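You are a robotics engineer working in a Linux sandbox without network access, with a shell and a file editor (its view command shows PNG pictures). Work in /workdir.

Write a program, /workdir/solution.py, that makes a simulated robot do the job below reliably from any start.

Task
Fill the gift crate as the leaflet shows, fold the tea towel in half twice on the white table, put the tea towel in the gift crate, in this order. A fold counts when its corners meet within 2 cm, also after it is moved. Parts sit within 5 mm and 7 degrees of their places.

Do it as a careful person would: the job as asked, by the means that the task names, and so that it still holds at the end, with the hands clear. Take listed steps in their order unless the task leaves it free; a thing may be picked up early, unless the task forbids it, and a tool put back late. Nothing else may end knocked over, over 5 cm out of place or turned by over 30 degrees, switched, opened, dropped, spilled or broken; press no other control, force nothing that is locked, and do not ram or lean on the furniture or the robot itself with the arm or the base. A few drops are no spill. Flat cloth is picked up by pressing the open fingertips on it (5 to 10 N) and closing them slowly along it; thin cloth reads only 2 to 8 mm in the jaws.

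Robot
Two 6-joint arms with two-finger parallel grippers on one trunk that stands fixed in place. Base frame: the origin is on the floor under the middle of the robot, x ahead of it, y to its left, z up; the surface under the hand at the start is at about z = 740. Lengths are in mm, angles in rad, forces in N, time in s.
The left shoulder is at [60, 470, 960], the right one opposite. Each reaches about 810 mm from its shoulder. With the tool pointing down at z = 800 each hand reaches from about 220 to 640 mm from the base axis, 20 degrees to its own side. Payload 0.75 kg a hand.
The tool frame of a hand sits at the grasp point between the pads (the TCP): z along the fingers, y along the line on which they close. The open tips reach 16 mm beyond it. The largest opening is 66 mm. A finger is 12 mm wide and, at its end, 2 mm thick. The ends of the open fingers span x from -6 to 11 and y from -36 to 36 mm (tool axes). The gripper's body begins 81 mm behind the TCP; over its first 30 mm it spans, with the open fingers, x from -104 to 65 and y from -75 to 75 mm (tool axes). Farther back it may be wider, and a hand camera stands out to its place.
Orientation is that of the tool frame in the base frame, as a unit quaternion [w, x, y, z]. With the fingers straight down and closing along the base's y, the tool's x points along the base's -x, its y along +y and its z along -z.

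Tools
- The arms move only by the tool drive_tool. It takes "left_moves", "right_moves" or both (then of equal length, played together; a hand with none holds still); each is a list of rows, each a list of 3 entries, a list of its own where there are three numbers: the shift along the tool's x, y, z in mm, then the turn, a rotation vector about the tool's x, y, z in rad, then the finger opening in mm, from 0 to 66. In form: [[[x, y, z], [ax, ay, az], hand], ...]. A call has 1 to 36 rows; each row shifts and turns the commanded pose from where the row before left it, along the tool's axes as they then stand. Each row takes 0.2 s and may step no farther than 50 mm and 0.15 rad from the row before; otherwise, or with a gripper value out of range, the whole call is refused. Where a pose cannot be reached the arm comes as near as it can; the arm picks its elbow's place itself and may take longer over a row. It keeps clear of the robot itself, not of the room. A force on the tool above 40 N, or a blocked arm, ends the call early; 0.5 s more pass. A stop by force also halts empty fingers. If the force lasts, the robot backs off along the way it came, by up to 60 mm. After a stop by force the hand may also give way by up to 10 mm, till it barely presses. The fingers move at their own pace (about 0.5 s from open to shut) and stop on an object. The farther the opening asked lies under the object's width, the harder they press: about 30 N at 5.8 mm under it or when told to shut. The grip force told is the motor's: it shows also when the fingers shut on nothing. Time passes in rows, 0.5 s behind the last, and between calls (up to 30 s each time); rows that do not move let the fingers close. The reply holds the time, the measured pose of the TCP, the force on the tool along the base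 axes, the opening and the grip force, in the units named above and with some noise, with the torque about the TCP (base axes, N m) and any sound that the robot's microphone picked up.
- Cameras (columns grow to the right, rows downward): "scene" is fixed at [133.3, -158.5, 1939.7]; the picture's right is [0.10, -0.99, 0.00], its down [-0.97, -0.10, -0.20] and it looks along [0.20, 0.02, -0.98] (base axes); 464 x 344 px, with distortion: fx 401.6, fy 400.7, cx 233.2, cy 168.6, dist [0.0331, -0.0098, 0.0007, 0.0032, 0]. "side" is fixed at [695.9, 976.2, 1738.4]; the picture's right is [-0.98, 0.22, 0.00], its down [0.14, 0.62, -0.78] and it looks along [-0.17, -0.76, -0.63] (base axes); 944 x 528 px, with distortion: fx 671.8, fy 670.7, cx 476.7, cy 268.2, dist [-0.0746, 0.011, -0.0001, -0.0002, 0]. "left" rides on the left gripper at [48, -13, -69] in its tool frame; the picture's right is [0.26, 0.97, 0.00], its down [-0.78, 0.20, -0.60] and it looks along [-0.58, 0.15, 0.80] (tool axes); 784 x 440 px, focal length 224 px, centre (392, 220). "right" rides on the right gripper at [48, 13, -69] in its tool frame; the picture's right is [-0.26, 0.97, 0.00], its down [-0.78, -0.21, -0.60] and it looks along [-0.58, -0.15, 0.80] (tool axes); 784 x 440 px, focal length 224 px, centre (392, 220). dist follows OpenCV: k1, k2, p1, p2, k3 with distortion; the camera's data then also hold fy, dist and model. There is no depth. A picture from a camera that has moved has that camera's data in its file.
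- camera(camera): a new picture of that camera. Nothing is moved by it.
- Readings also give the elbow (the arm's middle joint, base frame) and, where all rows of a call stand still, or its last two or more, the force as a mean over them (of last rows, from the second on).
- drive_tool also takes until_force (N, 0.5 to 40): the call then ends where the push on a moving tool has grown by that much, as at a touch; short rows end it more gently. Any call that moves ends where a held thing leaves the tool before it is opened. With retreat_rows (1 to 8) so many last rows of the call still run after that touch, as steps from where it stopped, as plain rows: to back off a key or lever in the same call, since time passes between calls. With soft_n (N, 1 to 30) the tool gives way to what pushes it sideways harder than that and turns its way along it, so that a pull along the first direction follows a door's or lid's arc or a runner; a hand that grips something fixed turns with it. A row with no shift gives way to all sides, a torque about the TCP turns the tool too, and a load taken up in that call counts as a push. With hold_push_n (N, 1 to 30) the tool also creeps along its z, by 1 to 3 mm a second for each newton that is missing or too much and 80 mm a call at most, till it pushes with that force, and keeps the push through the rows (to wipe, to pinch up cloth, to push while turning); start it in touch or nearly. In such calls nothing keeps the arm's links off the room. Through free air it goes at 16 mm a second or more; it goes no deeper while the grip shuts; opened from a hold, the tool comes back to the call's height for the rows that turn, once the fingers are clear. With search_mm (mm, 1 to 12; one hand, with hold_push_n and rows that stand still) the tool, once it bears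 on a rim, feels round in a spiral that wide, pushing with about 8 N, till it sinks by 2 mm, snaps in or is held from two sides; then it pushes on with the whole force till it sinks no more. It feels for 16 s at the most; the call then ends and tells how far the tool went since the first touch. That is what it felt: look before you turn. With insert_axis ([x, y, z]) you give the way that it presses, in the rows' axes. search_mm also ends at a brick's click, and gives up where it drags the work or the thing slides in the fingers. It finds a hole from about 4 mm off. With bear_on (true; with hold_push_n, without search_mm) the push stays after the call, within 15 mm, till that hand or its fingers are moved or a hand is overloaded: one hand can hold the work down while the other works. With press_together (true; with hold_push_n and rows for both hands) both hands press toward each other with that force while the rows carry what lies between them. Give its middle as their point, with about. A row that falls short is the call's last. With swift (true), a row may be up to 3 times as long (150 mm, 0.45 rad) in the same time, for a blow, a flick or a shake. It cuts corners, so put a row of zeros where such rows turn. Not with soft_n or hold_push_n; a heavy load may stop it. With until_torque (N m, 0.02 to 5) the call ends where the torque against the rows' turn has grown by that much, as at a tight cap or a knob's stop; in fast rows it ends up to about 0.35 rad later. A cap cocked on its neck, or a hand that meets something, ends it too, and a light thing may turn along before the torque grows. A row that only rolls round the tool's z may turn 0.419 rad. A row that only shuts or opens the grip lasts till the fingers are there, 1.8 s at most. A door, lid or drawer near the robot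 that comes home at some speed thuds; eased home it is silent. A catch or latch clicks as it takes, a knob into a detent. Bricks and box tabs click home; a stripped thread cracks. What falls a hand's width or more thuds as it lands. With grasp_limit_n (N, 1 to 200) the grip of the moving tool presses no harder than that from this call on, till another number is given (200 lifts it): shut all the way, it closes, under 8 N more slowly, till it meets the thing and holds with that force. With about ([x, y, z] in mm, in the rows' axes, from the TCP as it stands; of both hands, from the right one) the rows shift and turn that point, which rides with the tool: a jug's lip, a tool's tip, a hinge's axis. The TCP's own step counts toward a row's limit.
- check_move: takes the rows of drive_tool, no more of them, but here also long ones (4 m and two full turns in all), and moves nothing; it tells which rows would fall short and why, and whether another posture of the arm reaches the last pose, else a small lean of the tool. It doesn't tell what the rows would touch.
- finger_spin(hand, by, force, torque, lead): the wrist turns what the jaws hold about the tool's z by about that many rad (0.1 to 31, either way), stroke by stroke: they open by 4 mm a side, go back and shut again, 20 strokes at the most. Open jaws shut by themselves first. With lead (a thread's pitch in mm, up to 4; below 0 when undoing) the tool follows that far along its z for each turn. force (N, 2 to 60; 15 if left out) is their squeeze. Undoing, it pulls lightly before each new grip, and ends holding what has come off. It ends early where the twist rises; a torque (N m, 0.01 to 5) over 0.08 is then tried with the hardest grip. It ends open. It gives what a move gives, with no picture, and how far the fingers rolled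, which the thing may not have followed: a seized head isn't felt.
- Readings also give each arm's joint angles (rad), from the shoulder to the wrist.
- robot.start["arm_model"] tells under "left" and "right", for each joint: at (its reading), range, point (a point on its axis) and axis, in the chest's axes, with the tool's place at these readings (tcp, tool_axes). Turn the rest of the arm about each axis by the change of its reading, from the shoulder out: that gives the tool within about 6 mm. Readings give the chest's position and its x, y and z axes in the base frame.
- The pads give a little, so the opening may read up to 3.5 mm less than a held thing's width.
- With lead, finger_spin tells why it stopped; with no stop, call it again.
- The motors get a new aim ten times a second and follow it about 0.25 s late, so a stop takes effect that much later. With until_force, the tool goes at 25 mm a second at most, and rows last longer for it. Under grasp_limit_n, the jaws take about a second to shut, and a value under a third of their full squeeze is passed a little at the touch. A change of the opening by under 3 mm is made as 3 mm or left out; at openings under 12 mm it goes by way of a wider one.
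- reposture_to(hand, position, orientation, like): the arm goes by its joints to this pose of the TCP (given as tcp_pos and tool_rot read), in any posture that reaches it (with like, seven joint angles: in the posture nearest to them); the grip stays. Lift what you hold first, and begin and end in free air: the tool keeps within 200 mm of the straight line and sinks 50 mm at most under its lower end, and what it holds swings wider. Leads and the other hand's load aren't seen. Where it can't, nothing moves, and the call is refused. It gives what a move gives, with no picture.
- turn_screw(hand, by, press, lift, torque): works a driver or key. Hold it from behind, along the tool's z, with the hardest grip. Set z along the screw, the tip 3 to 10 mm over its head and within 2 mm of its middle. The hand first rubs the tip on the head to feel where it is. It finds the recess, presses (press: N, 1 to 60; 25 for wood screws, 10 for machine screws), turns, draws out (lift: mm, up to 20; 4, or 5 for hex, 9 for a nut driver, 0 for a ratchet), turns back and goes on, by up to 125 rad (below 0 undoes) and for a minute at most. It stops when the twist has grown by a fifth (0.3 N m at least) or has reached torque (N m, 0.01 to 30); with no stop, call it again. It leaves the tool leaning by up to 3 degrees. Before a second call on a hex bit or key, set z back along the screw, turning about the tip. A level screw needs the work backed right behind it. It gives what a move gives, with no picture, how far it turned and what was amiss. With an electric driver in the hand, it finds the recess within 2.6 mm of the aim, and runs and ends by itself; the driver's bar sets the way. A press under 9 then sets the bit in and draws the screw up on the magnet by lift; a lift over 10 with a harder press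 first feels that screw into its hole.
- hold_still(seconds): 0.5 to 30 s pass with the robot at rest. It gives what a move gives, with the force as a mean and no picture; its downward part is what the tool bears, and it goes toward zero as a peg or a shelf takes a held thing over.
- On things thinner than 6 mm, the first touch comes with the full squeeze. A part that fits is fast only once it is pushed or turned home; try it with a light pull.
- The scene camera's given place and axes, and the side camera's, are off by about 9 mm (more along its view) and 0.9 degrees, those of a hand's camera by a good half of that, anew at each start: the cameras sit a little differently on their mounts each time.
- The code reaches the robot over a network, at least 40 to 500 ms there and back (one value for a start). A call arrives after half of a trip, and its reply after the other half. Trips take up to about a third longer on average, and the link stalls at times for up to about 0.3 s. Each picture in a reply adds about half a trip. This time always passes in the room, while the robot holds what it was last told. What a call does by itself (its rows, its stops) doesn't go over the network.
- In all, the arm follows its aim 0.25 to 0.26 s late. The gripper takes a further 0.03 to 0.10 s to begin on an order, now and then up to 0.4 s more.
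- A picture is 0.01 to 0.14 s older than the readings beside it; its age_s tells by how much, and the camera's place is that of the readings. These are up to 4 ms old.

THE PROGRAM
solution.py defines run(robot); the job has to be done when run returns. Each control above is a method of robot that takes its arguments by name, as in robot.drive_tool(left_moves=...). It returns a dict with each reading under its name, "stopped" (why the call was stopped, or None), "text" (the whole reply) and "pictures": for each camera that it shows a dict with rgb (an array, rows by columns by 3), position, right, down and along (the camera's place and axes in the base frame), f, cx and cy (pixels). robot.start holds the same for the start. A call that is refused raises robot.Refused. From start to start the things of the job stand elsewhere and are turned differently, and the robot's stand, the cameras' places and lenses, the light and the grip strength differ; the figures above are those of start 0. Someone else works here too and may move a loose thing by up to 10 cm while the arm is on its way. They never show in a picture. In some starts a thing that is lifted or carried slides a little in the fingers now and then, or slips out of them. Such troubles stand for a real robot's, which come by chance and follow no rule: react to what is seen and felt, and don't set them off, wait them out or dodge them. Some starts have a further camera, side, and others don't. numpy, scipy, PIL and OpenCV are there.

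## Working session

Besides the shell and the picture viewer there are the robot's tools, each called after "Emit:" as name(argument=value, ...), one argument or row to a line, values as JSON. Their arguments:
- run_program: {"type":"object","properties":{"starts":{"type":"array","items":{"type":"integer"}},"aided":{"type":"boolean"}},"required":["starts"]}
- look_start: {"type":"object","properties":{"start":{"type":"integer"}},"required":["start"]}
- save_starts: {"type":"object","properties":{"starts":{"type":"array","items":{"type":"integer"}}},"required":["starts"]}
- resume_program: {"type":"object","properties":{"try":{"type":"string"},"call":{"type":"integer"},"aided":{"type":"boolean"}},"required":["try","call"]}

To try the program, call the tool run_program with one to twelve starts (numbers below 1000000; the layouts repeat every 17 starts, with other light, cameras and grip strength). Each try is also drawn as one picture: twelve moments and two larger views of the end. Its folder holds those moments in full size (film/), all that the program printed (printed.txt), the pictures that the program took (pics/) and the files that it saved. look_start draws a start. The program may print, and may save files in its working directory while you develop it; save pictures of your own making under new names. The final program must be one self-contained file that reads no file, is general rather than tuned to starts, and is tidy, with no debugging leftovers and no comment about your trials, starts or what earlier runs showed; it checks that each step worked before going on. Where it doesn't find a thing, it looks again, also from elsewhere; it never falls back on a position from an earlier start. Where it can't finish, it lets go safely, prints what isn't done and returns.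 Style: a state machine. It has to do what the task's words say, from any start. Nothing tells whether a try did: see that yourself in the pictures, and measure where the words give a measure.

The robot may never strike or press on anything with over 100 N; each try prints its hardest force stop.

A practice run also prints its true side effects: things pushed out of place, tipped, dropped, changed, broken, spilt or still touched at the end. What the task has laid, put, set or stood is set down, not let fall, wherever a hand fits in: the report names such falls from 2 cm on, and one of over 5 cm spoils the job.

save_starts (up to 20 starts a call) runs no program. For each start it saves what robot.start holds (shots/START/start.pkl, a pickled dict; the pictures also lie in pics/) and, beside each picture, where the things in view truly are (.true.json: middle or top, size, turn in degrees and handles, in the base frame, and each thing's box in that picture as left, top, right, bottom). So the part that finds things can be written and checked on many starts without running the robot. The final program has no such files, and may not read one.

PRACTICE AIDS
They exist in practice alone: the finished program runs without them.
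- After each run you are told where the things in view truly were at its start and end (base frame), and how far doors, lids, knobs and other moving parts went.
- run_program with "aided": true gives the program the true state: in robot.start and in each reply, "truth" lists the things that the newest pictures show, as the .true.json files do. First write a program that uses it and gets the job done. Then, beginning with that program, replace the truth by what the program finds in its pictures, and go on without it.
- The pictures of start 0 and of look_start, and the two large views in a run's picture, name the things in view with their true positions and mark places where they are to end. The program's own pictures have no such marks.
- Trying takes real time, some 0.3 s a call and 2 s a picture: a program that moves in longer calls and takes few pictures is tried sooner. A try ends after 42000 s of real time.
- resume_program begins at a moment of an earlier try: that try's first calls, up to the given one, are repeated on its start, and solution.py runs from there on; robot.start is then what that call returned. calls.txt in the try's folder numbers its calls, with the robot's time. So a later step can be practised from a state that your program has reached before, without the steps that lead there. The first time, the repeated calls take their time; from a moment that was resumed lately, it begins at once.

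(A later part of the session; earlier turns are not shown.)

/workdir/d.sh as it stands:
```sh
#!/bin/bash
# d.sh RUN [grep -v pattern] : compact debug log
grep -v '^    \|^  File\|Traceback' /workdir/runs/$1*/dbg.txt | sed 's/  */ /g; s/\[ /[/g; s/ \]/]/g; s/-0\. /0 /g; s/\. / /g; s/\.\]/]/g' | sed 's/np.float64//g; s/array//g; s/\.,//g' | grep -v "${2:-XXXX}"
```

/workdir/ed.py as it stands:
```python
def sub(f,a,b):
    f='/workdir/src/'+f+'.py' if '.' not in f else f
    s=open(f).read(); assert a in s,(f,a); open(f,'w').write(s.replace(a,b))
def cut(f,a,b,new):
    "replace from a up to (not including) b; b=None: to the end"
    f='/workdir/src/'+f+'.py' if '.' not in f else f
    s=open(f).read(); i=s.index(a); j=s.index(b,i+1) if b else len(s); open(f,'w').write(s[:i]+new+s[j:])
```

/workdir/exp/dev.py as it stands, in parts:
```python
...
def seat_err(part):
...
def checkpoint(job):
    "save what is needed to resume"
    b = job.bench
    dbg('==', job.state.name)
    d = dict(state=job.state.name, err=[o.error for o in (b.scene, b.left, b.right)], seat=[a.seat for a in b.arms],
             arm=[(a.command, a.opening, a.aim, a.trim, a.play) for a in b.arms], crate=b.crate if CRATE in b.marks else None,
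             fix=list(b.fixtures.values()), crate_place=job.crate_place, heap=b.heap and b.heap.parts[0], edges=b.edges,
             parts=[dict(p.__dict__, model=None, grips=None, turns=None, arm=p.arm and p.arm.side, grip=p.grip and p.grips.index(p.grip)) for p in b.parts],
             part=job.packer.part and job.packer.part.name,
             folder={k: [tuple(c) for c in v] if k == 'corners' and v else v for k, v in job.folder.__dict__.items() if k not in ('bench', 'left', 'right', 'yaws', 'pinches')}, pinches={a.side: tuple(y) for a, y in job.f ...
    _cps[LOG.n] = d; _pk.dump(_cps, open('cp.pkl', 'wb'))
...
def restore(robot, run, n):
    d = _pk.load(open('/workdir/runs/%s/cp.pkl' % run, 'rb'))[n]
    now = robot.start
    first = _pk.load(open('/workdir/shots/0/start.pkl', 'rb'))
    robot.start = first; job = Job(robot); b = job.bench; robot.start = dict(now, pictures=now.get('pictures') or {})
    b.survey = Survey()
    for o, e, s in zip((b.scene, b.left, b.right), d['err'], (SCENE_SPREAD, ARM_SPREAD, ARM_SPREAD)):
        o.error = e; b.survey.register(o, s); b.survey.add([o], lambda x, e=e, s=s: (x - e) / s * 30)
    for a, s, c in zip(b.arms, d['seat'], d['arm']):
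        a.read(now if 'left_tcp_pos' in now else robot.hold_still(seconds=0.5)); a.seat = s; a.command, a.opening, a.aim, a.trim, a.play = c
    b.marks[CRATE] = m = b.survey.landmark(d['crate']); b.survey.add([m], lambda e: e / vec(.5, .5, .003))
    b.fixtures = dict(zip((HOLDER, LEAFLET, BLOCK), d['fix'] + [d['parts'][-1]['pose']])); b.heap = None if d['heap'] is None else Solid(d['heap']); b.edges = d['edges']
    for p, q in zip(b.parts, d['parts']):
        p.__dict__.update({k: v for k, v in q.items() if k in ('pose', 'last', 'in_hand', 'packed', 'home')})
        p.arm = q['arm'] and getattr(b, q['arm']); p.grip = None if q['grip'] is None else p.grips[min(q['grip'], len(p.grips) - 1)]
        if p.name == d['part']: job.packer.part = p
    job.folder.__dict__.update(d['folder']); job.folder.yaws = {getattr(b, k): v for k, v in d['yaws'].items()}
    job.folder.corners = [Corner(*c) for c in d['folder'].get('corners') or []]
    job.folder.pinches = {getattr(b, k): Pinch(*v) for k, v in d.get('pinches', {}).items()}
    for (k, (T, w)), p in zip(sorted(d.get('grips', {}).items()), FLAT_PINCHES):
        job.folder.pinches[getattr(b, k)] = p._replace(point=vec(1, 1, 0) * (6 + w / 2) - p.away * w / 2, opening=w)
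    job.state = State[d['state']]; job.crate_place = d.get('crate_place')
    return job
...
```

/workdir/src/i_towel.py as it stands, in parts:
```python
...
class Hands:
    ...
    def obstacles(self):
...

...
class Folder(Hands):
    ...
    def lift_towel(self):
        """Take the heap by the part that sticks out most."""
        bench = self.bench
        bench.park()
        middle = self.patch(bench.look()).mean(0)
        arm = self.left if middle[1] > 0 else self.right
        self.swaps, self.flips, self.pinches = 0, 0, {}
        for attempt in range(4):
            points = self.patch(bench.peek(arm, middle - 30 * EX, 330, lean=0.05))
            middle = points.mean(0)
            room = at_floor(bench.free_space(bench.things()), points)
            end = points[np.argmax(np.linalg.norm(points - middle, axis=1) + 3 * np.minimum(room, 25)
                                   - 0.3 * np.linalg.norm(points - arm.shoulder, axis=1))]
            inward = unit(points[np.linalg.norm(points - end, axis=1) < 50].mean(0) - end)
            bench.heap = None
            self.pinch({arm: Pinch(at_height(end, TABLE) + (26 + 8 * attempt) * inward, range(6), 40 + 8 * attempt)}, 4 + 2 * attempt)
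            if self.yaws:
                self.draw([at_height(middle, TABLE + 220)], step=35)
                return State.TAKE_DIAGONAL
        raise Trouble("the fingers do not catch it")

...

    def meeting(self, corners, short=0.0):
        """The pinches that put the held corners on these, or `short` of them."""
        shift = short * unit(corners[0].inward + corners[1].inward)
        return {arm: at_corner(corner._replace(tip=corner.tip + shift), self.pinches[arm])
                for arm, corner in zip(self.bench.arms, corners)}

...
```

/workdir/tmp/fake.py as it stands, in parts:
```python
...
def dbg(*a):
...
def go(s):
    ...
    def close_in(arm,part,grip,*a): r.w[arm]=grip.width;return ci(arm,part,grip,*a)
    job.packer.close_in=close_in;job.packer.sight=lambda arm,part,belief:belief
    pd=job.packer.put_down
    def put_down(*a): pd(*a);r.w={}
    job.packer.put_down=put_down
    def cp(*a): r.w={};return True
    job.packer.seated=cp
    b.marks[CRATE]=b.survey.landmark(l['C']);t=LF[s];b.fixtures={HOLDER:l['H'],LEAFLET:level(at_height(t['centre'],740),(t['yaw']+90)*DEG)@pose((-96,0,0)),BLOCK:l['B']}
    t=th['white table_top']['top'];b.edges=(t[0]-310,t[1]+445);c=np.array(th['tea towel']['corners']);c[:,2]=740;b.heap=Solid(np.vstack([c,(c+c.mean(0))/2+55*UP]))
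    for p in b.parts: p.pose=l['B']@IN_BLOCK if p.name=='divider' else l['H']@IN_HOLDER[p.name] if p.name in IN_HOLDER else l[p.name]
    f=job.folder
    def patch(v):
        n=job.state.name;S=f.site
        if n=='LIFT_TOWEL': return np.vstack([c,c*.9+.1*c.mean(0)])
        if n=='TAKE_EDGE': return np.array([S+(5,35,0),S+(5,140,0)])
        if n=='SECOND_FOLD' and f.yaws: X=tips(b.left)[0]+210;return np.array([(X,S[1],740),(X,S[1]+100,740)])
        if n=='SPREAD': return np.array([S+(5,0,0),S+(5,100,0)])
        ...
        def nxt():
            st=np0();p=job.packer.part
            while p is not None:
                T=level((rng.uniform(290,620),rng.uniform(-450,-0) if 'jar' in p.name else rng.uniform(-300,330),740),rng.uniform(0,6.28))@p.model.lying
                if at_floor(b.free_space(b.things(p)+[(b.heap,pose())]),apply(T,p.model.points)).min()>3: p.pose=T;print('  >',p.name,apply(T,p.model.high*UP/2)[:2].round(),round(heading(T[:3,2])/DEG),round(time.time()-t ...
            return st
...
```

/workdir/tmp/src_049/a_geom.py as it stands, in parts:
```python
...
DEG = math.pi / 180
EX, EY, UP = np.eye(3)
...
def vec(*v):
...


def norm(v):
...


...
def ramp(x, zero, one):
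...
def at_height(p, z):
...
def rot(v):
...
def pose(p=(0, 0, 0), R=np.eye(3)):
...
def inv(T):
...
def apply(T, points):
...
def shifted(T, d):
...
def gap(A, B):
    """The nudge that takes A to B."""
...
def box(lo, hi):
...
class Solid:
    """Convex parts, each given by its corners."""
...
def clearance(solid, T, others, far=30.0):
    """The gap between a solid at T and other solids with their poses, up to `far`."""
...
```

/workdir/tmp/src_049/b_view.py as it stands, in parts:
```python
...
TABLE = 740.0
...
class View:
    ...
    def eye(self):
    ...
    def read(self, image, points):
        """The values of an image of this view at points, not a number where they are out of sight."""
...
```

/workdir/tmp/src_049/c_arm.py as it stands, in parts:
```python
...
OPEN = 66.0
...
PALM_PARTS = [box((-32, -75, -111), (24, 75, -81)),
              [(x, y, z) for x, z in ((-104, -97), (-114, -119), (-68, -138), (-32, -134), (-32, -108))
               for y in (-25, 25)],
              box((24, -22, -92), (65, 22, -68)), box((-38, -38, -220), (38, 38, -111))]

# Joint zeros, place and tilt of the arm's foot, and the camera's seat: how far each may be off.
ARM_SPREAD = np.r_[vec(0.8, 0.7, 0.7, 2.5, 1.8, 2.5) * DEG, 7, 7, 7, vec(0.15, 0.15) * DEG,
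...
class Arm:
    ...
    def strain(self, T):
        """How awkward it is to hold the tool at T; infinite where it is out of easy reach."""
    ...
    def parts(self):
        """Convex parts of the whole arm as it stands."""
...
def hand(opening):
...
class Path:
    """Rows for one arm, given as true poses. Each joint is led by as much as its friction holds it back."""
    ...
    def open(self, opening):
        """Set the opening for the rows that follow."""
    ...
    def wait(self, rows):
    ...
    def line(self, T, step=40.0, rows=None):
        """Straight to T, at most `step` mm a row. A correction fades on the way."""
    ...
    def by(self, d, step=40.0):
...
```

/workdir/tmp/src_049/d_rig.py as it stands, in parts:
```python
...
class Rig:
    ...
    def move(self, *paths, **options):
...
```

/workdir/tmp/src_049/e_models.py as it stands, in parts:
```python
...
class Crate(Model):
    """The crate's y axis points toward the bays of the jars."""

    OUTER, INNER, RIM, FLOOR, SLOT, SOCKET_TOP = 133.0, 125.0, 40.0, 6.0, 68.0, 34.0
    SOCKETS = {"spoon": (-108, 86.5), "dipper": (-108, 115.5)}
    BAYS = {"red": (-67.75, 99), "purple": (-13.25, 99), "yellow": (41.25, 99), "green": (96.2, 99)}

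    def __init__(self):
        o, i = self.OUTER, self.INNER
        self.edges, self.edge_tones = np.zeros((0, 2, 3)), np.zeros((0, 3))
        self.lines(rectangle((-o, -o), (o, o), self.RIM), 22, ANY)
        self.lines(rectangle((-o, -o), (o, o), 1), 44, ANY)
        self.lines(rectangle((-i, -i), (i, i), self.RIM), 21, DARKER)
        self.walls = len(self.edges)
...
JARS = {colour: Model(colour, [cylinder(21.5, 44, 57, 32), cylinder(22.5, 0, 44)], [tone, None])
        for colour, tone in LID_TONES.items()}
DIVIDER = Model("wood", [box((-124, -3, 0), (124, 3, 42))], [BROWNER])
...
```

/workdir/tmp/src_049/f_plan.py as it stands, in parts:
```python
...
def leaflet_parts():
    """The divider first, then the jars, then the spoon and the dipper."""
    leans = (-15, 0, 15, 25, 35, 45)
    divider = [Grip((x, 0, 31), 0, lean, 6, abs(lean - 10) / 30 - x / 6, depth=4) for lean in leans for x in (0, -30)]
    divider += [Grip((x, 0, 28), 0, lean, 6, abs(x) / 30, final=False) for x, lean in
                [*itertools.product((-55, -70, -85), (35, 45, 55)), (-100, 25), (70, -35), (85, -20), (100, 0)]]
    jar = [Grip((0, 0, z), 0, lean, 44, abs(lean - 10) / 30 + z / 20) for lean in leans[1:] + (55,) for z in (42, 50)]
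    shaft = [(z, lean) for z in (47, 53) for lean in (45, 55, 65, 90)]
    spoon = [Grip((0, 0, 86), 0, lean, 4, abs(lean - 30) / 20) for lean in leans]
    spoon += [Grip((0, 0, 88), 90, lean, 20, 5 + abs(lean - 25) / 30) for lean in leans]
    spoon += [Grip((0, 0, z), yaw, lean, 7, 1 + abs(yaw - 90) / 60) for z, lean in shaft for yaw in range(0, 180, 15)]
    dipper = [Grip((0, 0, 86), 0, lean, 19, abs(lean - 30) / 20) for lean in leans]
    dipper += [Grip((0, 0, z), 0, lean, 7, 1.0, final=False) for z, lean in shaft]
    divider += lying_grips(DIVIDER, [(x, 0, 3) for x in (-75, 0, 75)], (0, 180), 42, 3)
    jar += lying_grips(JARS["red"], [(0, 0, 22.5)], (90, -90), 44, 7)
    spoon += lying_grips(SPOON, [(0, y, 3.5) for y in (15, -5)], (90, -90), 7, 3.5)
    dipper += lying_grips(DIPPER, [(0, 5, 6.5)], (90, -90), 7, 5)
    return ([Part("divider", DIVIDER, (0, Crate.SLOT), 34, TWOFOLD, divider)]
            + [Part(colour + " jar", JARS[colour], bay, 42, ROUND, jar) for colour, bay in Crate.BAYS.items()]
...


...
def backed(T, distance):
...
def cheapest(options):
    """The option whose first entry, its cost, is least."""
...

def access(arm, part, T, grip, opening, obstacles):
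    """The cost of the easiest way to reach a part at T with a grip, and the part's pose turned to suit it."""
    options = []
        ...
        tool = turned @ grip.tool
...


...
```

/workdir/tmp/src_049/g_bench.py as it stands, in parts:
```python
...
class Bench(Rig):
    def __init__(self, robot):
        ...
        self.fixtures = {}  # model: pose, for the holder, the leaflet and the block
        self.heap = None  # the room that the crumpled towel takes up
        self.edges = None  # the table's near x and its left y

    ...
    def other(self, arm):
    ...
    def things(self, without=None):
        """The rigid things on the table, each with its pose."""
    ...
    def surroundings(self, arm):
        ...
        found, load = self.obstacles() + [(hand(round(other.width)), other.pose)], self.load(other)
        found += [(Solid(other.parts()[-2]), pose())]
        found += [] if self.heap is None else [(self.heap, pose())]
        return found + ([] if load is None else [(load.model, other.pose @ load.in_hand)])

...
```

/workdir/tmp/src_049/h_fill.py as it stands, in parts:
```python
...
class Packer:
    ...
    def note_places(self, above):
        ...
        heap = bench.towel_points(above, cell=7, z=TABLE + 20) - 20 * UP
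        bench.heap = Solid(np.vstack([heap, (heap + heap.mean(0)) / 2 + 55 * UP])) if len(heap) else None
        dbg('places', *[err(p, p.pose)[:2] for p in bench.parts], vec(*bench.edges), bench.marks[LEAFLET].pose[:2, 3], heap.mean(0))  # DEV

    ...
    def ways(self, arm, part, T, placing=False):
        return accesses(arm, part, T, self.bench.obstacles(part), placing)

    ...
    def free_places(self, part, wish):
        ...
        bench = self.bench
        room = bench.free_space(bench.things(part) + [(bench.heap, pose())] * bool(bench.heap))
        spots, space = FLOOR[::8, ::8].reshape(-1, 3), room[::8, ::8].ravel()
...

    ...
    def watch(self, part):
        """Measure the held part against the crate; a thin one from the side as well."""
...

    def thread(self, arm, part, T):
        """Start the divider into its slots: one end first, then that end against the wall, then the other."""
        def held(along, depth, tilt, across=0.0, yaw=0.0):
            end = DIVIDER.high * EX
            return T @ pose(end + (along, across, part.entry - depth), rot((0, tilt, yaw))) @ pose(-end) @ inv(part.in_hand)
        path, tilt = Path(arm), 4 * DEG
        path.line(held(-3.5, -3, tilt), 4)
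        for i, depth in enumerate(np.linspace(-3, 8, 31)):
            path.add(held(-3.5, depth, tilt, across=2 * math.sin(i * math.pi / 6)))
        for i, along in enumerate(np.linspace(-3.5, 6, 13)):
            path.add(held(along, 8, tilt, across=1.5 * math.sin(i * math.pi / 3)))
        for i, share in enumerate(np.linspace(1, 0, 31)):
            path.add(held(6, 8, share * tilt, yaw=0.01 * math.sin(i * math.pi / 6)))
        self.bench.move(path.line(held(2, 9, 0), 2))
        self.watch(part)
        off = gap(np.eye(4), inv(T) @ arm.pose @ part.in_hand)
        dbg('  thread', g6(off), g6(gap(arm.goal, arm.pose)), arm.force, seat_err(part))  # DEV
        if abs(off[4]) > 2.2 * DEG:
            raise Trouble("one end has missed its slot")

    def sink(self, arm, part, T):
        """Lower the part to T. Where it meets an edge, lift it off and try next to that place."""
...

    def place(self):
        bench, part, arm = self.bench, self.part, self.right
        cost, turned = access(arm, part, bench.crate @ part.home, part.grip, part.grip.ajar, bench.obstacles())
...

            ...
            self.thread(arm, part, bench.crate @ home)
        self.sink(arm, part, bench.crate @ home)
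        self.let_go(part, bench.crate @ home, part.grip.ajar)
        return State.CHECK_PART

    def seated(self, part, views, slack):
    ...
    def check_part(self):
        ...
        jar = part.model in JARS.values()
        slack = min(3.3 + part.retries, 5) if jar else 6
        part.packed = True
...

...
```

```bash
cd /workdir; python3 - <<'E'
import sys; sys.path.insert(0,'/workdir')
from ed import *
sub('f_plan', "shaft = [(z, lean) for z in (47, 53) for lean in (45, 55, 65, 90)]", "shaft = [(47, 45), (47, 55), (47, 65), (53, 45), (53, 55), (53, 65), (53, 75), (57, 75)]")
cut('f_plan', "def access(arm, part, T, grip, opening, obstacles):", "def meeting(", '''def access(arm, part, T, grip, opening, obstacles, heap=()):
    """The cost of the easiest way to reach a part at T with a grip, and the part's pose turned to suit it.

    The hand keeps clear of the obstacles, and if it can, of the heap of cloth.
    """
    options = []
    for turned in (T @ turn for turn in part.turns):
        tool = turned @ grip.tool
        cost = arm.strain(tool)
        if cost < math.inf and apply(tool, hand(opening).points)[:, 2].min() > TABLE - 4 and apply(tool, PALM)[:, 2].min() > TABLE + 7:
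            cost += (arm.strain(shifted(tool, (part.entry + 20) * UP)) + arm.strain(backed(tool, 50))) / 3
            options.append((cost + grip.cost, turned))
    best = (math.inf, None)
    for cost, turned in sorted(options, key=lambda option: option[0]):
        if cost >= best[0]:
            break
        tool = turned @ grip.tool
        stages = [(opening, tool), (opening, backed(tool, 25)), (OPEN, backed(tool, 65))]
        stages += [(grip.width, shifted(tool, height * UP)) for height in (0, 20, 40)]
        room = min(clearance(hand(width), place, obstacles, 12) for width, place in stages)
        if room > 1:
            buried = ramp(clearance(hand(opening), tool, heap, 10), 10, -20)
            best = cheapest([best, (cost + 4 * ramp(room, 12, 1) ** 2 + 8 * buried, turned)])
    return best


def accesses(arm, part, T, obstacles, heap, placing):
    """(cost, grip, turned pose) for each grip with which the part can be picked at T, or placed there."""
    found = [(*access(arm, part, T, grip, grip.ajar if placing else grip.wide, obstacles, heap), grip)
             for grip in part.grips if grip.final or not placing]
    return sorted(((cost, grip, turned) for cost, turned, grip in found if cost < math.inf), key=lambda o: o[0])


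''')
sub('c_arm', "              box((24, -22, -92), (65, 22, -68)), box((-38, -38, -220), (38, 38, -111))]\n", "              box((24, -22, -92), (65, 22, -68)), box((-38, -38, -220), (38, 38, -111))]\nPALM = np.vstack(PALM_PARTS)\n")
sub('h_fill', "return accesses(arm, part, T, self.bench.obstacles(part), placing)", "return accesses(arm, part, T, self.bench.obstacles(part), self.bench.heap, placing)")
sub('g_bench', "self.heap = None  # the room that the crumpled towel takes up", "self.heap = []  # the room that the crumpled towel takes up, as an obstacle")
sub('g_bench', """        found += [(Solid(other.parts()[-2]), pose())]
        found += [] if self.heap is None else [(self.heap, pose())]
""", """        found += [(Solid(other.parts()[-2]), pose())] + self.heap
""")
sub('h_fill', "bench.heap = Solid(np.vstack([heap, (heap + heap.mean(0)) / 2 + 55 * UP])) if len(heap) else None", "bench.heap = [(Solid(np.vstack([heap, (heap + heap.mean(0)) / 2 + 55 * UP])), pose())] if len(heap) else []")
sub('h_fill', "bench.things(part) + [(bench.heap, pose())] * bool(bench.heap))", "bench.things(part) + bench.heap)")
sub('i_towel', "bench.heap = None", "bench.heap = []")
cut('h_fill', "    def thread(self, arm, part, T):", "        self.watch(part)\n        off = gap(np.eye(4), inv(T) @ arm.pose", '''    def thread(self, arm, part, T):
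        """Start the divider into its slots, end by end. It leans, so that an edge leads, and is swept across each slot."""
        def held(along, across, depths, roll):
            span = 2 * DIVIDER.high[0]
            R = rot((0, np.subtract(*depths) / span, np.subtract(*across) / span)) @ rot(roll * EX)
            return T @ pose((along, np.mean(across), part.entry - np.mean(depths)), R) @ inv(part.in_hand)

        def awkwardness(side):
            tool = held(0, (0, 0), (0, 0), -side * 12 * DEG)
            return arm.strain(tool) + 5 * ramp(clearance(hand(6), tool, [(hand(OPEN), self.left.pose)]), 30, 10)
        side = min((1, -1), key=awkwardness)
        path = Path(arm)
        for rows, along, across, depths, roll in (
                (4, -2.5, (-3.5, -3.5), (-5, -20), 12), (4, -2.5, (-3.5, -3.5), (4.5, -14), 12),
                (9, -2.5, (3.5, -3.5), (8, -12), 12), (5, 4, (2, -3.5), (8, -8), 12),
                (5, 4, (2, -3.5), (8, 5), 12), (9, 4, (1, 4), (8, 9), 12), (4, 1.5, (0, 0), (10, 10), 0)):
            path.line(held(along, side * vec(*across), depths, -side * roll * DEG), rows=rows)
        self.bench.move(path)
''')
sub('e_models', '''BAYS = {"red": (-67.75, 99), "purple": (-13.25, 99), "yellow": (41.25, 99), "green": (96.2, 99)}''', '''BAYS = {"red": (-67.75, 99), "purple": (-13.25, 99), "yellow": (41.25, 99), "green": (96.2, 99)}''')
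E
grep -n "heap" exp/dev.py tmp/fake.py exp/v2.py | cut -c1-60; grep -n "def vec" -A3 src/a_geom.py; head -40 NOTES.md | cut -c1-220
```

```text
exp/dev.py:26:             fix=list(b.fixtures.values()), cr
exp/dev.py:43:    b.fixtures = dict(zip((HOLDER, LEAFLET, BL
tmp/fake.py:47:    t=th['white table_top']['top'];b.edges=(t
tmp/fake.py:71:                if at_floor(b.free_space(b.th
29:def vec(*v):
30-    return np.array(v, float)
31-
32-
```

```bash
cd /workdir; python3 - <<'E'
import sys; sys.path.insert(0,'/workdir')
from ed import *
sub('e_models', '''BAYS = {"red": (-67.75, 99), "purple": (-13.25, 99), "yellow": (41.25, 99), "green": (96.2, 99)}''', '''BAYS = {"red": (-67.75, 98.6), "purple": (-13.25, 98.6), "yellow": (41.25, 98.6), "green": (96.2, 98.6)}''')
sub('h_fill', '''    def place(self):
''', '''    def centre(self, arm, part, home):
        """Nudge a jar that stands in its bay to the middle of it."""
        bench = self.bench
        for _ in range(2):
            self.watch(part)
            off = at_height(gap(arm.pose @ part.in_hand, bench.crate @ home)[:3], 0)
            dbg('  centre', off, seat_err(part))  # DEV
            if norm(off) < 1.8:
                return
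            bench.move(Path(arm).by(5 * UP, 3).by(off, 2).wait(1).by(-5 * UP, 2.5))

    def place(self):
''')
sub('h_fill', '''        self.sink(arm, part, bench.crate @ home)
''', '''        self.sink(arm, part, bench.crate @ home)
        if part.model in JARS.values():
            self.centre(arm, part, home)
''')
E
sed -i 's/heap=b.heap and b.heap.parts\[0\]/heap=b.heap[0][0].parts[0] if b.heap else None/; s/b.heap = None if d\[.heap.\] is None else Solid(d\[.heap.\])/b.heap = [] if d["heap"] is None else [(Solid(d["heap"]), pose())]/' exp/dev.py
sed -i 's/b.heap=Solid(np.vstack(\[c,(c+c.mean(0))\/2+55\*UP\]))/b.heap=[(Solid(np.vstack([c,(c+c.mean(0))\/2+55*UP])),pose())]/; s/b.things(p)+\[(b.heap,pose())\]/b.things(p)+b.heap/' tmp/fake.py
grep -n "heap" exp/dev.py tmp/fake.py | grep -o ".\{30\}heap.\{60\}"; ./d.sh 049_start131 ' off \|route\|  rec \|  crate' | sed -n '/pick red/,/NOT SEATED/p' | cut -c1-190 | head -40
```

```text
[d['parts'][-1]['pose']])); b.heap = [] if d["heap"] is None else [(Solid(d["heap"]), pose())]
or(b.free_space(b.things(p)+b.heap),apply(T,p.model.points)).min()>3: p.pose=T;print('  >',p.n
[70 93s] pick red jar right [3 0 37]/25/w44
[72 96s] sight red jar 36 0.76 [2.7 -0.1 -0.4 0 1 0] err [0.3 1.4 0.1 0 1 0]
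[74 97s] sight red jar 38 0.79 [-0.6 0.1 0.6 -0.1 0.6 -0.1] err [-0.3 1.5 0.6 0 1.6 0]
[76 100s] closed 43.8 [1.6 0.6 0.3 0.1 -0.2 0]
[78 101s] load right red jar 43.8 22 0.89 [-0.3 0 0.6 0.4 -1.3 -0.2] err [0.2 2.1 -0.2 0 1.1 1] [0.4 -1.7 -0.2]
[78 101s] == CARRY
[78 101s] == PLACE
[78 101s] place red jar 3.96
[80 104s] crate right 46 0.7 [1.5 0.4 -0.1 0 0 -0]
[80 104s] load right red jar 43.8 22 0.65 [-0.4 0 0.5 0.4 -0.8 -0.2] err [2 0 -1.1 0 0.9 0] [0.3 -2.9 -1.1]
[84 107s] crate right 52 0.73 [0.9 0.3 -0.2 0 0 -0.1]
[84 107s] load right red jar 43.8 15 0.6 [0.1 -0.2 0.2 0 -0.8 -0] err [1.7 -0.3 -1.3 0 0.6 1] [0 -2.5 -1.3]
[86 110s] sink 0 0 [0.3 0.5 39.7 0.3 0.2 -0.2] [0.4 0.6 0.9]
[87 111s] sink 0 0 [0.8 -0.2 34.7 0.1 -0.1 0.1] [0.8 1 1.8]
[88 112s] sink 0 0 [1 0.2 20.9 -0.2 0 -0.2] [0.4 0.4 0.5]
[89 114s] sink 0 0 [0.2 0.1 7.5 -0.1 0.1 -0] [0.4 1.2 1.1]
[90 115s] sink 0 0 [-0.1 0.1 -1.1 -0.1 -0.2 0] [-1.8 0.7 8.4]
[92 118s] == CHECK_PART
[93 118s] crate right 70 0.83 [0.5 0.4 -0.1 0 0 -0]
[93 118s] verify red jar right 15 0.39 [0.1 -2.5 5 0 0 -0] true [0.6 2.5 -0.5 -42 0]
[95 120s] crate right 86 0.84 [0 0 -0.1 -0.1 0 -0]
[97 122s] crate right 103 0.73 [0.3 0.2 -0.6 0.1 -0.1 -0.1]
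[97 122s] verify red jar right 14 0.62 [1.8 5.3 -8.5 -0.2 0 0] true [0.6 2.5 -0.5 -42 0]
[97 122s] verify red jar right 20 0.85 [4.9 2.5 -3.4 -0.4 -0.2 -0.1] true [0.6 2.5 -0.5 -42 0]
[99 124s] crate right 94 0.79 [-0.4 0.1 -0.5 -0.1 -0.1 -0]
[99 124s] verify red jar right 20 0.89 [2 2.7 0.1 -0.2 0.1 0] true [0.6 2.5 -0.5 -42 0]
[99 124s] verify red jar right 20 0.71 [0.7 3.6 1.3 -0.2 0.1 0] true [0.6 2.5 -0.5 -42 0]
[99 124s] NOT SEATED
[99 124s] pick red jar right [0 0 36]/0/w44
[101 126s] sight red jar 36 0.71 [0 0.6 -0.4 -0.3 0.1 0.1] err [-1.7 0.9 1.4 0 0.5 0]
[104 128s] sight red jar 38 0.77 [-0.3 0.4 -0.3 0.6 -0.1 -0.1] err [-2 1.2 1 0 0.3 0]
[106 131s] closed 43.8 [0 0.4 -0.2 -0.3 -0.1 0.2]
[108 133s] load right red jar 43.8 22 0.6 [0.9 0.2 -0.1 0.2 -2.8 0] err [-2.7 0.6 0.8 0 2.8 0] [0.5 2 0.8]
[108 133s] == CARRY
[108 133s] == PLACE
[108 133s] place red jar 2.51
[110 134s] crate right 81 0.72 [-0.6 0.7 0.3 -0.2 0 -0.1]
[110 134s] load right red jar 43.8 20 0.6 [0 0 0.1 0.3 -0.7 0] err [-2 0.7 0.7 0 0.5 3] [0.5 1.3 0.7]
[114 137s] crate right 78 0.8 [-0.4 0.4 0.1 -0.1 0 -0.1]
[114 137s] load right red jar 43.8 23 0.59 [0 0 0 0.2 -0.5 0] err [-1.8 1.2 0.8 0 0.5 4] [0.9 1.1 0.8]
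```

```bash
cd /workdir; python3 - <<'E'
import glob,re,numpy as np
for f in sorted(glob.glob('runs/049_*/dbg.txt')):
    L=open(f).read().split('\n'); last=None; sink=None; done=True
    for l in L:
        if ' load right' in l and 'jar' in l: last=l
        if ' sink ' in l: sink=l; done=False
        if ' verify ' in l and 'jar' in l and not done:
            done=True
            rel=re.findall(r'\[([^\]]*)\]',last)[-1]; s=re.findall(r'\[([^\]]*)\]',sink)[1].split()[:3]; t=re.findall(r'\[([^\]]*)\]',l)[-1].split()[:2]
            if np.hypot(*map(float,t))>2.3: print(f[14:17],l.split()[3],'rel',rel,'| hop',sink.split()[3:5],'sink',s,'| true',t, re.findall(r'\[([^\]]*)\]',sink)[-1])
E
```

```text
103 green rel -0.9  2.3 -0.3 | hop ['0', '0'] sink ['-0.3', '-0.4', '-0.2'] | true ['1.5', '-2.5'] -5.7 -2.2  6.4
119 purple rel -0.9 -1.1  0.4 | hop ['0', '0'] sink ['-0.2', '-0.7', '0.8'] | true ['-2.3', '0.6'] -0.6  1.   5.7
121 red rel  0.6  2.  -0.8 | hop ['0', '0'] sink ['-0.', '0.6', '0.6'] | true ['-0.7', '-2.3'] -1.   0.5  0.3
122 red rel -1.6 -3.  -2.  | hop ['0', '0'] sink ['0.5', '-0.', '-0.7'] | true ['-0.8', '2.5'] -0.9 -0.5  0.8
122 yellow rel -3.1 -3.1 -0.7 | hop ['0', '0'] sink ['-0.2', '0.3', '-0.7'] | true ['2.4', '3.5'] -3.9  1.1  2.5
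122 green rel -2.3 -3.9 -0.9 | hop ['0', '0'] sink ['0.4', '0.', '0.1'] | true ['0.4', '2.7'] -3.5  1.8  5.4
124 purple rel 1.  0.4 0.1 | hop ['0', '0'] sink ['1.', '-0.8', '0.7'] | true ['-2.6', '-0.'] -5.2 -1.6 10.8
124 yellow rel  1.  -1.4  0.9 | hop ['0', '0'] sink ['1.', '-0.6', '0.9'] | true ['-3.', '1.1'] -1.1 -0.4  6.6
125 red rel  0.2  1.2 -0.5 | hop ['0', '0'] sink ['-1.2', '-0.3', '-0.7'] | true ['0.', '-2.7'] -1.5 -1.   3. 
125 yellow rel  2.5  1.5 -0.9 | hop ['0', '0'] sink ['2.8', '2.5', '0.3'] | true ['-3.', '4.2'] -6.4 -2.2  1.2
125 green rel  0.7  0.5 -0.1 | hop ['2.7', '0'] sink ['1.4', '0.8', '0.8'] | true ['2.', '3.6'] -3.4 -1.   2. 
127 purple rel -1.6 -1.4 -0.3 | hop ['0', '0'] sink ['1.7', '1.1', '0.'] | true ['1.6', '2.7'] -2.2 -1.   5.7
131 red rel -0.  -2.5 -1.3 | hop ['0', '0'] sink ['-0.1', '0.1', '-1.1'] | true ['0.6', '2.5'] -1.8  0.7  8.4
131 yellow rel -2.3 -1.5  1.3 | hop ['0', '0'] sink ['-1.7', '1.9', '1.6'] | true ['3.', '3.2'] -0.8  1.7  7.6
133 purple rel  1.5 -1.3 -0.2 | hop ['0', '0'] sink ['1.8', '-0.3', '-0.1'] | true ['-0.5', '2.8']  0.7 -2.   3.2
133 yellow rel  1.1 -1.1 -0.5 | hop ['0', '0'] sink ['1.', '0.6', '-0.1'] | true ['-2.', '1.7'] -0.6 -0.7  6.6
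133 green rel  1.7 -1.1 -0.  | hop ['0', '0'] sink ['-0.1', '-0.1', '0.2'] | true ['-1.9', '1.7'] -0.4 -0.7  3. 
```

```bash
cd /workdir; sed -i 's/slack = min(3.3 + part.retries, 5) if jar else 6/slack = min(3.8 + 0.6 * part.retries, 5) if jar else 6/' src/h_fill.py; ./d.sh 049_start122 ' off \|route\|  rec \|  crate\| crate right\|search.*None' | awk -F'[][ ]' '$2>=183 && $2<=340' | cut -c1-170 | head -60; python3 tmp/tr.py 049_start122 'maple syrup jar' 183 230
```

```text
[184 232s] sight yellow jar 36 0.89 [1 -0.3 1.7 0.1 -0.1 -0.1] err [1.7 -2.8 3.5 0 0 0]
[187 235s] sight yellow jar 38 0.91 [-0.3 0.2 -0.6 0.2 -0.1 0] err [1.4 -2.6 2.9 0 0.2 0]
[189 238s] closed 42.6 [1.1 1.6 0.1 0.3 -0.1 -0]
[190 240s] STOP stopped in row 4 (right hand): the held thing left the tool; the commanded pose is now the measured one
[190 240s] TROUBLE PICK stopped in row 4 (right hand): the held thing left the tool; the commanded pose is now the measured one
[193 240s] == RESCUE_PART
[199 248s] follow [-0.7 -1.3 1.8 -1.6 -0.3 -0.2]
[199 248s] == FIND_PART
[201 250s] search right 0.84 [507.63 -470.1 762.91]
[206 256s] confirm [0.48 0.38] [461.95 -468.27 768.23] [-0.99 0.1 0.06]
[206 256s] found yellow jar [15 -8.3 -5.2 0 90 0]
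[206 256s] == PICK
[206 256s] TROUBLE PICK no hand can take it
[209 256s] == RESCUE_PART
[215 264s] follow [-0.9 -0.4 3.3 -1.6 -0.5 -0.1]
[215 264s] == FIND_PART
[217 267s] search right 0.59 [499.71 -466.83 762.85]
[222 272s] confirm [0.52 0.46] [463.99 -466.89 770.14] [-1 0.04 0.03]
[222 272s] found yellow jar [17 -6.9 -5.2 0 90 0]
[222 272s] == PICK
[222 272s] TROUBLE PICK no hand can take it
[225 272s] == RESCUE_PART
[231 280s] follow [-4.1 5.3 12.4 -0.9 -0.1 -0.3]
[231 280s] == FIND_PART
[262 321s] search right 0.48 [464.24 -513 763.32]
[267 327s] confirm [0.29 0.35] [457.46 -474.3 770.72] [-0.1 1 0.01]
[270 330s] TROUBLE FIND_PART it is nowhere to be seen
[273 330s] == RESCUE_PART
[279 338s] follow [-4 4.8 11.8 -0.9 0 -0.3]
[279 338s] == FIND_PART
[281 340s] search right 0.77 [499.3 -464.31 762.86]
[286 346s] confirm [0.59 0.35] [464.92 -465.37 771.77] [-0.99 -0.07 0.08]
[286 346s] found yellow jar [17.9 -5.4 -5.2 0 90 0]
[286 346s] == PICK
[286 346s] TROUBLE PICK no hand can take it
[289 346s] == RESCUE_PART
[295 354s] follow [-0.9 -0.8 2.7 -1.5 -0.5 -0.1]
[295 354s] == FIND_PART
[297 356s] search right 0.59 [497.25 -484.05 761.27]
[302 362s] confirm [0.48 0] [466.16 -481.85 763.79] [-0.75 0.66 0.04]
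[334 403s] TROUBLE FIND_PART it is nowhere to be seen
[337 403s] GIVE UP in step FIND_PART it is nowhere to be seen
[337 403s] == NEXT_PART
[337 403s] == PICK
[337 403s] pick green jar right [5 0 47]/55/w44
[339 408s] sight green jar 36 0.87 [3.5 0.4 0.1 -0.7 0.2 -0.1] err [4.1 -0.5 0.6 0 0.7 0]
183 [448.0, -460.0, 774.0] -19 0
```

```bash
cd /workdir; ./d.sh 049_start122 ' off \|route\|  rec \|  crate\| crate right\|search.*None' | awk -F'[][ ]' '$2>=385 && $2<=506' | cut -c1-170 | head -70
```

```text
[386 469s] sight spoon 50 0.67 [-0.1 0.1 -0.1 0 -0.1 0.4] err [2.1 -2.2 -0.5 2.7 2.1 3]
[388 472s] closed 3.1 [0.5 1.6 -1.6 0.2 0.2 0.1]
[390 474s] == PLACE
[390 474s] place spoon 0.38
[391 476s] STOP stopped in row 5 (right hand): the held thing left the tool; the commanded pose is now the measured one
[391 476s] TROUBLE PLACE stopped in row 5 (right hand): the held thing left the tool; the commanded pose is now the measured one
[394 476s] == RESCUE_PART
[400 486s] follow [-2.7 6.5 9.4 0 0 -0.2]
[400 486s] == FIND_PART
[402 488s] search right 0.95 [472.44 -123.22 743.64]
[407 494s] confirm [0.93 0.91] [510.24 -158.48 743.29] [0.72 -0.7 0.02]
[407 494s] found spoon [2.2 -1.5 -0.4 -0.1 90 90]
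[407 494s] == PICK
[407 494s] pick spoon right [0 -4 38]/100/w7
[409 498s] sight spoon 49 0.87 [-1.3 1.6 0.3 -0.1 -0.5 0.2] err [0.9 0.2 -0.1 0.1 89.5 90]
[411 499s] sight spoon 53 0.93 [-0.3 -0.9 1.2 0.3 -0.1 -0] err [0.6 -0.7 1.1 0.1 89.6 90]
[414 502s] sight spoon 72 0.92 [-0.1 0.1 -0.1 0.4 -0.5 -0] err [0.5 -0.6 1 0.1 89.5 90]
[417 506s] closed 5.6 [1.3 0.2 1.9 0.2 -0.4 0.4]
[419 507s] load right spoon 5.6 20 0.88 [-1.4 -0.3 1 -0.1 -0.3 -0.2] err [1.1 -1.4 0.5 0 89.4 91] [-0.8 -1.5 0.5]
[419 507s] == CARRY
[419 507s] == SET_ASIDE
[419 507s] set aside [393.31 4.69 743.58]
[425 517s] == PICK
[425 517s] pick spoon left [0 -4 38]/100/w7
[428 524s] sight spoon 51 0.88 [0.7 -0.7 0.4 -0.6 -0.1 -0.1] err [0.7 -0.7 1 -0.1 89.5 90]
[430 525s] sight spoon 56 0.93 [-0.3 0.1 -0.3 -0.1 -0.1 0] err [0.4 -0.6 0.7 -0.1 89.3 90]
[433 528s] sight spoon 71 0.92 [0 -0.1 0 -0.1 -0.1 -0] err [0.5 -0.6 0.7 -0.1 89.3 90]
[436 531s] closed 5.6 [2.2 -1.1 2.6 0 -0.2 -0.4]
[438 533s] load left spoon 5.6 33 0.83 [-0.1 0.3 0.6 0 -1.4 0.5] err [0 -0.3 0.3 -0.6 88.8 91] [0.2 -2.7 0.3]
[438 533s] == CARRY
[438 533s] == HAND_OVER
[438 533s] hand over [3 0 81]/25/w4 2.9 [360 -50 880] 1.05 0.0
[440 536s] load left spoon 5.6 34 0.8 [0.6 0.1 1.4 0.1 2.3 0.4] err [2 -1.7 -1.7 18.4 48.1 48] [-1.7 -1.2 -1.7]
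[442 539s] sight spoon 43 0.43 [-2.3 3.2 -4.3 -0.4 -1.5 -0.8] err [0.6 1.5 -6 17.6 46.6 48]
[444 541s] sight spoon 43 0.61 [0.2 -1.6 5 0.7 1.4 1.3] err [0.6 -0.1 -1 18.9 48.2 48]
[447 543s] sight spoon 51 0.61 [0.3 -0.1 1 0.3 -0.2 0.9] err [0.9 -0.2 -1 19.8 48.2 48]
[449 546s] closed 3.1 [0.5 0.3 -0.1 0.2 0.2 0.1]
[451 548s] == PLACE
[451 548s] place spoon 0.38
[454 553s] crate left 44 0.66 [-1.6 2 0.5 0.1 0 -0]
[455 553s] load left spoon 3.1 11 0.97 [0.4 -0.1 -1.6 0.1 0.6 -0] err [1.2 -2.2 1.1 -0.1 0.9 1] [-0.6 0.7 1.1]
[455 553s] load right spoon 3.1 34 0.98 [-0.3 0.4 0.1 -0.5 -0.1 0.2] err [1.5 -1.5 1.1 0 1.3 1] [-1 0 1.1]
[459 557s] crate left 43 0.69 [-0.9 0.9 0.5 0.1 0 -0.1]
[460 557s] load left spoon 3.1 6 0.98 [0.1 0 0 0 0.1 -0] err [1.9 -1.3 1.3 0.1 0.3 0] [-1.4 0.1 1.3]
[460 557s] load right spoon 3.1 34 0.88 [0.2 0 1.8 -0.2 1.4 -0] err [1.7 -1.3 -0.4 0.2 1.6 0] [-1.2 0 -0.4]
[464 561s] sink 0 0 [0.8 0.7 27.8 0 -0.4 -0] [1 -0.1 2.2]
[465 563s] sink 0 0 [-0.2 0.4 23.9 0 0.1 -0] [0.2 0.1 1.3]
[466 564s] sink 0 0 [0.1 0.4 19.2 0 0.2 0.1] [0.2 0 1.7]
[467 565s] sink 0 0 [0.4 0.5 4.7 0 0.1 0] [1.6 0.8 2.2]
[468 566s] sink 0 0 [0.1 0.6 -0.3 0.1 -0.5 0.1] [-0.8 0.7 4.7]
[470 570s] == CHECK_PART
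[471 570s] crate left 43 0.68 [-0.8 0.5 0.5 0.1 0 -0.1]
[473 574s] verify spoon left 14 0.99 [-1.3 -0.2 0.8 0.2 -0.8 -0.1] true [-0.1 -0.7 0.1 0 0]
[473 574s] verify spoon right 30 0.8 [-0.9 -0.2 -1 0.4 -0.1 3.2] true [-0.1 -0.7 0.1 0 0]
[473 574s] == NEXT_PART
[473 574s] == PICK
[473 574s] pick dipper left [0 -7 41]/55/w7
[475 578s] sight dipper 45 0.67 [8 -1.4 -1.3 -0.3 0.4 -0] err [7.5 -1.6 -0.8 0 0.5 0]
[477 582s] sight dipper 48 0.66 [-6 -0.2 1.7 0 -0.6 -0.3] err [1.5 -1.9 1 0 0.3 0]
[480 584s] sight dipper 51 0.7 [0.2 -1 -1 0 -0.1 0] err [1.7 -2.9 0 0 0.4 0]
[482 587s] closed 5.3 [0.5 1.2 -1.2 0.2 -0.1 0.1]
[484 588s] load left dipper 5.3 23 0.81 [-0.7 1.1 -1.9 0.1 -0.8 -0] err [1.3 -1.6 -0.2 0 0.3 0] [-3.4 0.8 -0.2]
[484 588s] == CARRY
[484 588s] == HAND_OVER
[484 588s] hand over [4 0 82]/45/w19 4.92 [400 0 880] -0.26 1.57
[486 592s] load left dipper 5.9 25 0.88 [0.1 0.5 0.4 0.1 0.8 0.1] err [0.2 -2.6 1.4 0 0.4 1] [-1 0.9 1.4]
[488 595s] sight dipper 44 0.36 [5.1 3.8 -0.5 -0.2 0.7 -0] err [5.2 1.1 -0.1 0 0.4 1]
[490 597s] sight dipper 46 0.36 [2.4 3.5 -0.5 0 0.1 -0.2] err [2.6 0.9 -1.2 0 0.3 1]
[490 597s] TROUBLE HAND_OVER it is not where it was
[493 597s] == RESCUE_PART
```

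```bash
cd /workdir; ls runs/049_start122/im | awk -F_ '$1>=486 && $1<=492'; cat tmp/pick.py; python3 tmp/pick.py 049_start122 2 1 488 490; sed -n 1,240p src/b_view.py | grep -n "def likeness" -B2 -A22
```

```text
486_left.png
488_right.png
490_right.png
491_left.png
492_right.png
"pick.py RUNPREFIX ncols scale n n n ... -> tmp/a.png"
import cv2,numpy as np,glob,sys
run=glob.glob('runs/%s*'%sys.argv[1])[0];nc=int(sys.argv[2]);k=float(sys.argv[3]);a=[]
for n in sys.argv[4:]:
    if '_' in n: run=glob.glob('runs/%s*'%n)[0];continue
    lo,hi=(list(map(int,n.split('-')))*2)[:2] if '-' not in n else map(int,n.split('-'))
    for i in range(lo,hi+1):
        for fn in glob.glob(run+'/im/%03d_*.png'%i):
            x=cv2.imread(fn);s=min(784*k/x.shape[1],440*k/x.shape[0]);x=cv2.resize(x,None,fx=s,fy=s,interpolation=cv2.INTER_AREA)
            t=np.zeros((int(440*k)+1,int(784*k)+1,3),np.uint8);t[:x.shape[0],:x.shape[1]]=x
            cv2.putText(t,run.split('start')[-1]+':'+fn.split('/')[-1][:-4],(3,14),0,.5,(0,255,255),1);a.append(t)
while len(a)%nc:a.append(a[0]*0)
cv2.imwrite('tmp/a.png',np.vstack([np.hstack(a[i:i+nc]) for i in range(0,len(a),nc)]))
98-        return np.log(cv2.GaussianBlur(self.rgb, (0, 0), 0.6) / white + np.float32(0.04))
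99-
100:    def likeness(self, colour, where=...):
101-        """For each pixel, from 0 to 1, how much it has one of the HUES."""
102-        (hue, width, strength), shades = HUES[colour], self.shades[where]
103-        red, blue = (shades[..., i] - shades[..., 1] for i in (0, 2))
104-        off = abs(wrap(np.arctan2(blue, red) - hue * DEG)) / DEG
105-        return ramp(off, 1.6 * width, width) * ramp(np.hypot(red, blue), 0.4 * strength, strength)
106-
107-    def read(self, image, points):
108-        """The values of an image of this view at points, not a number where they are out of sight."""
109-        return sample(np.where(self.hidden, np.nan, image).astype(np.float32), self.project(points), np.nan)
110-
111-
112-def floor_plan(low, high, cell, z):
113-    """A level grid of points; the first index runs along x."""
114-    x, y = np.meshgrid(np.arange(low[0], high[0], cell), np.arange(low[1], high[1], cell), indexing="ij")
115-    return np.stack([x, y, np.full(x.shape, z)], -1).astype(float)
116-
117-
118-def behind_boxes(eye, points, boxes):
119-    """Which points are covered, seen from the eye, by axis-parallel boxes (low, high corner)."""
120-    boxes = np.asarray(boxes, float)
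121-    d = (eye - points)[:, None] + 1e-9
122-    t0 = (boxes[:, 0] + 0.15 - points[:, None]) / d
```

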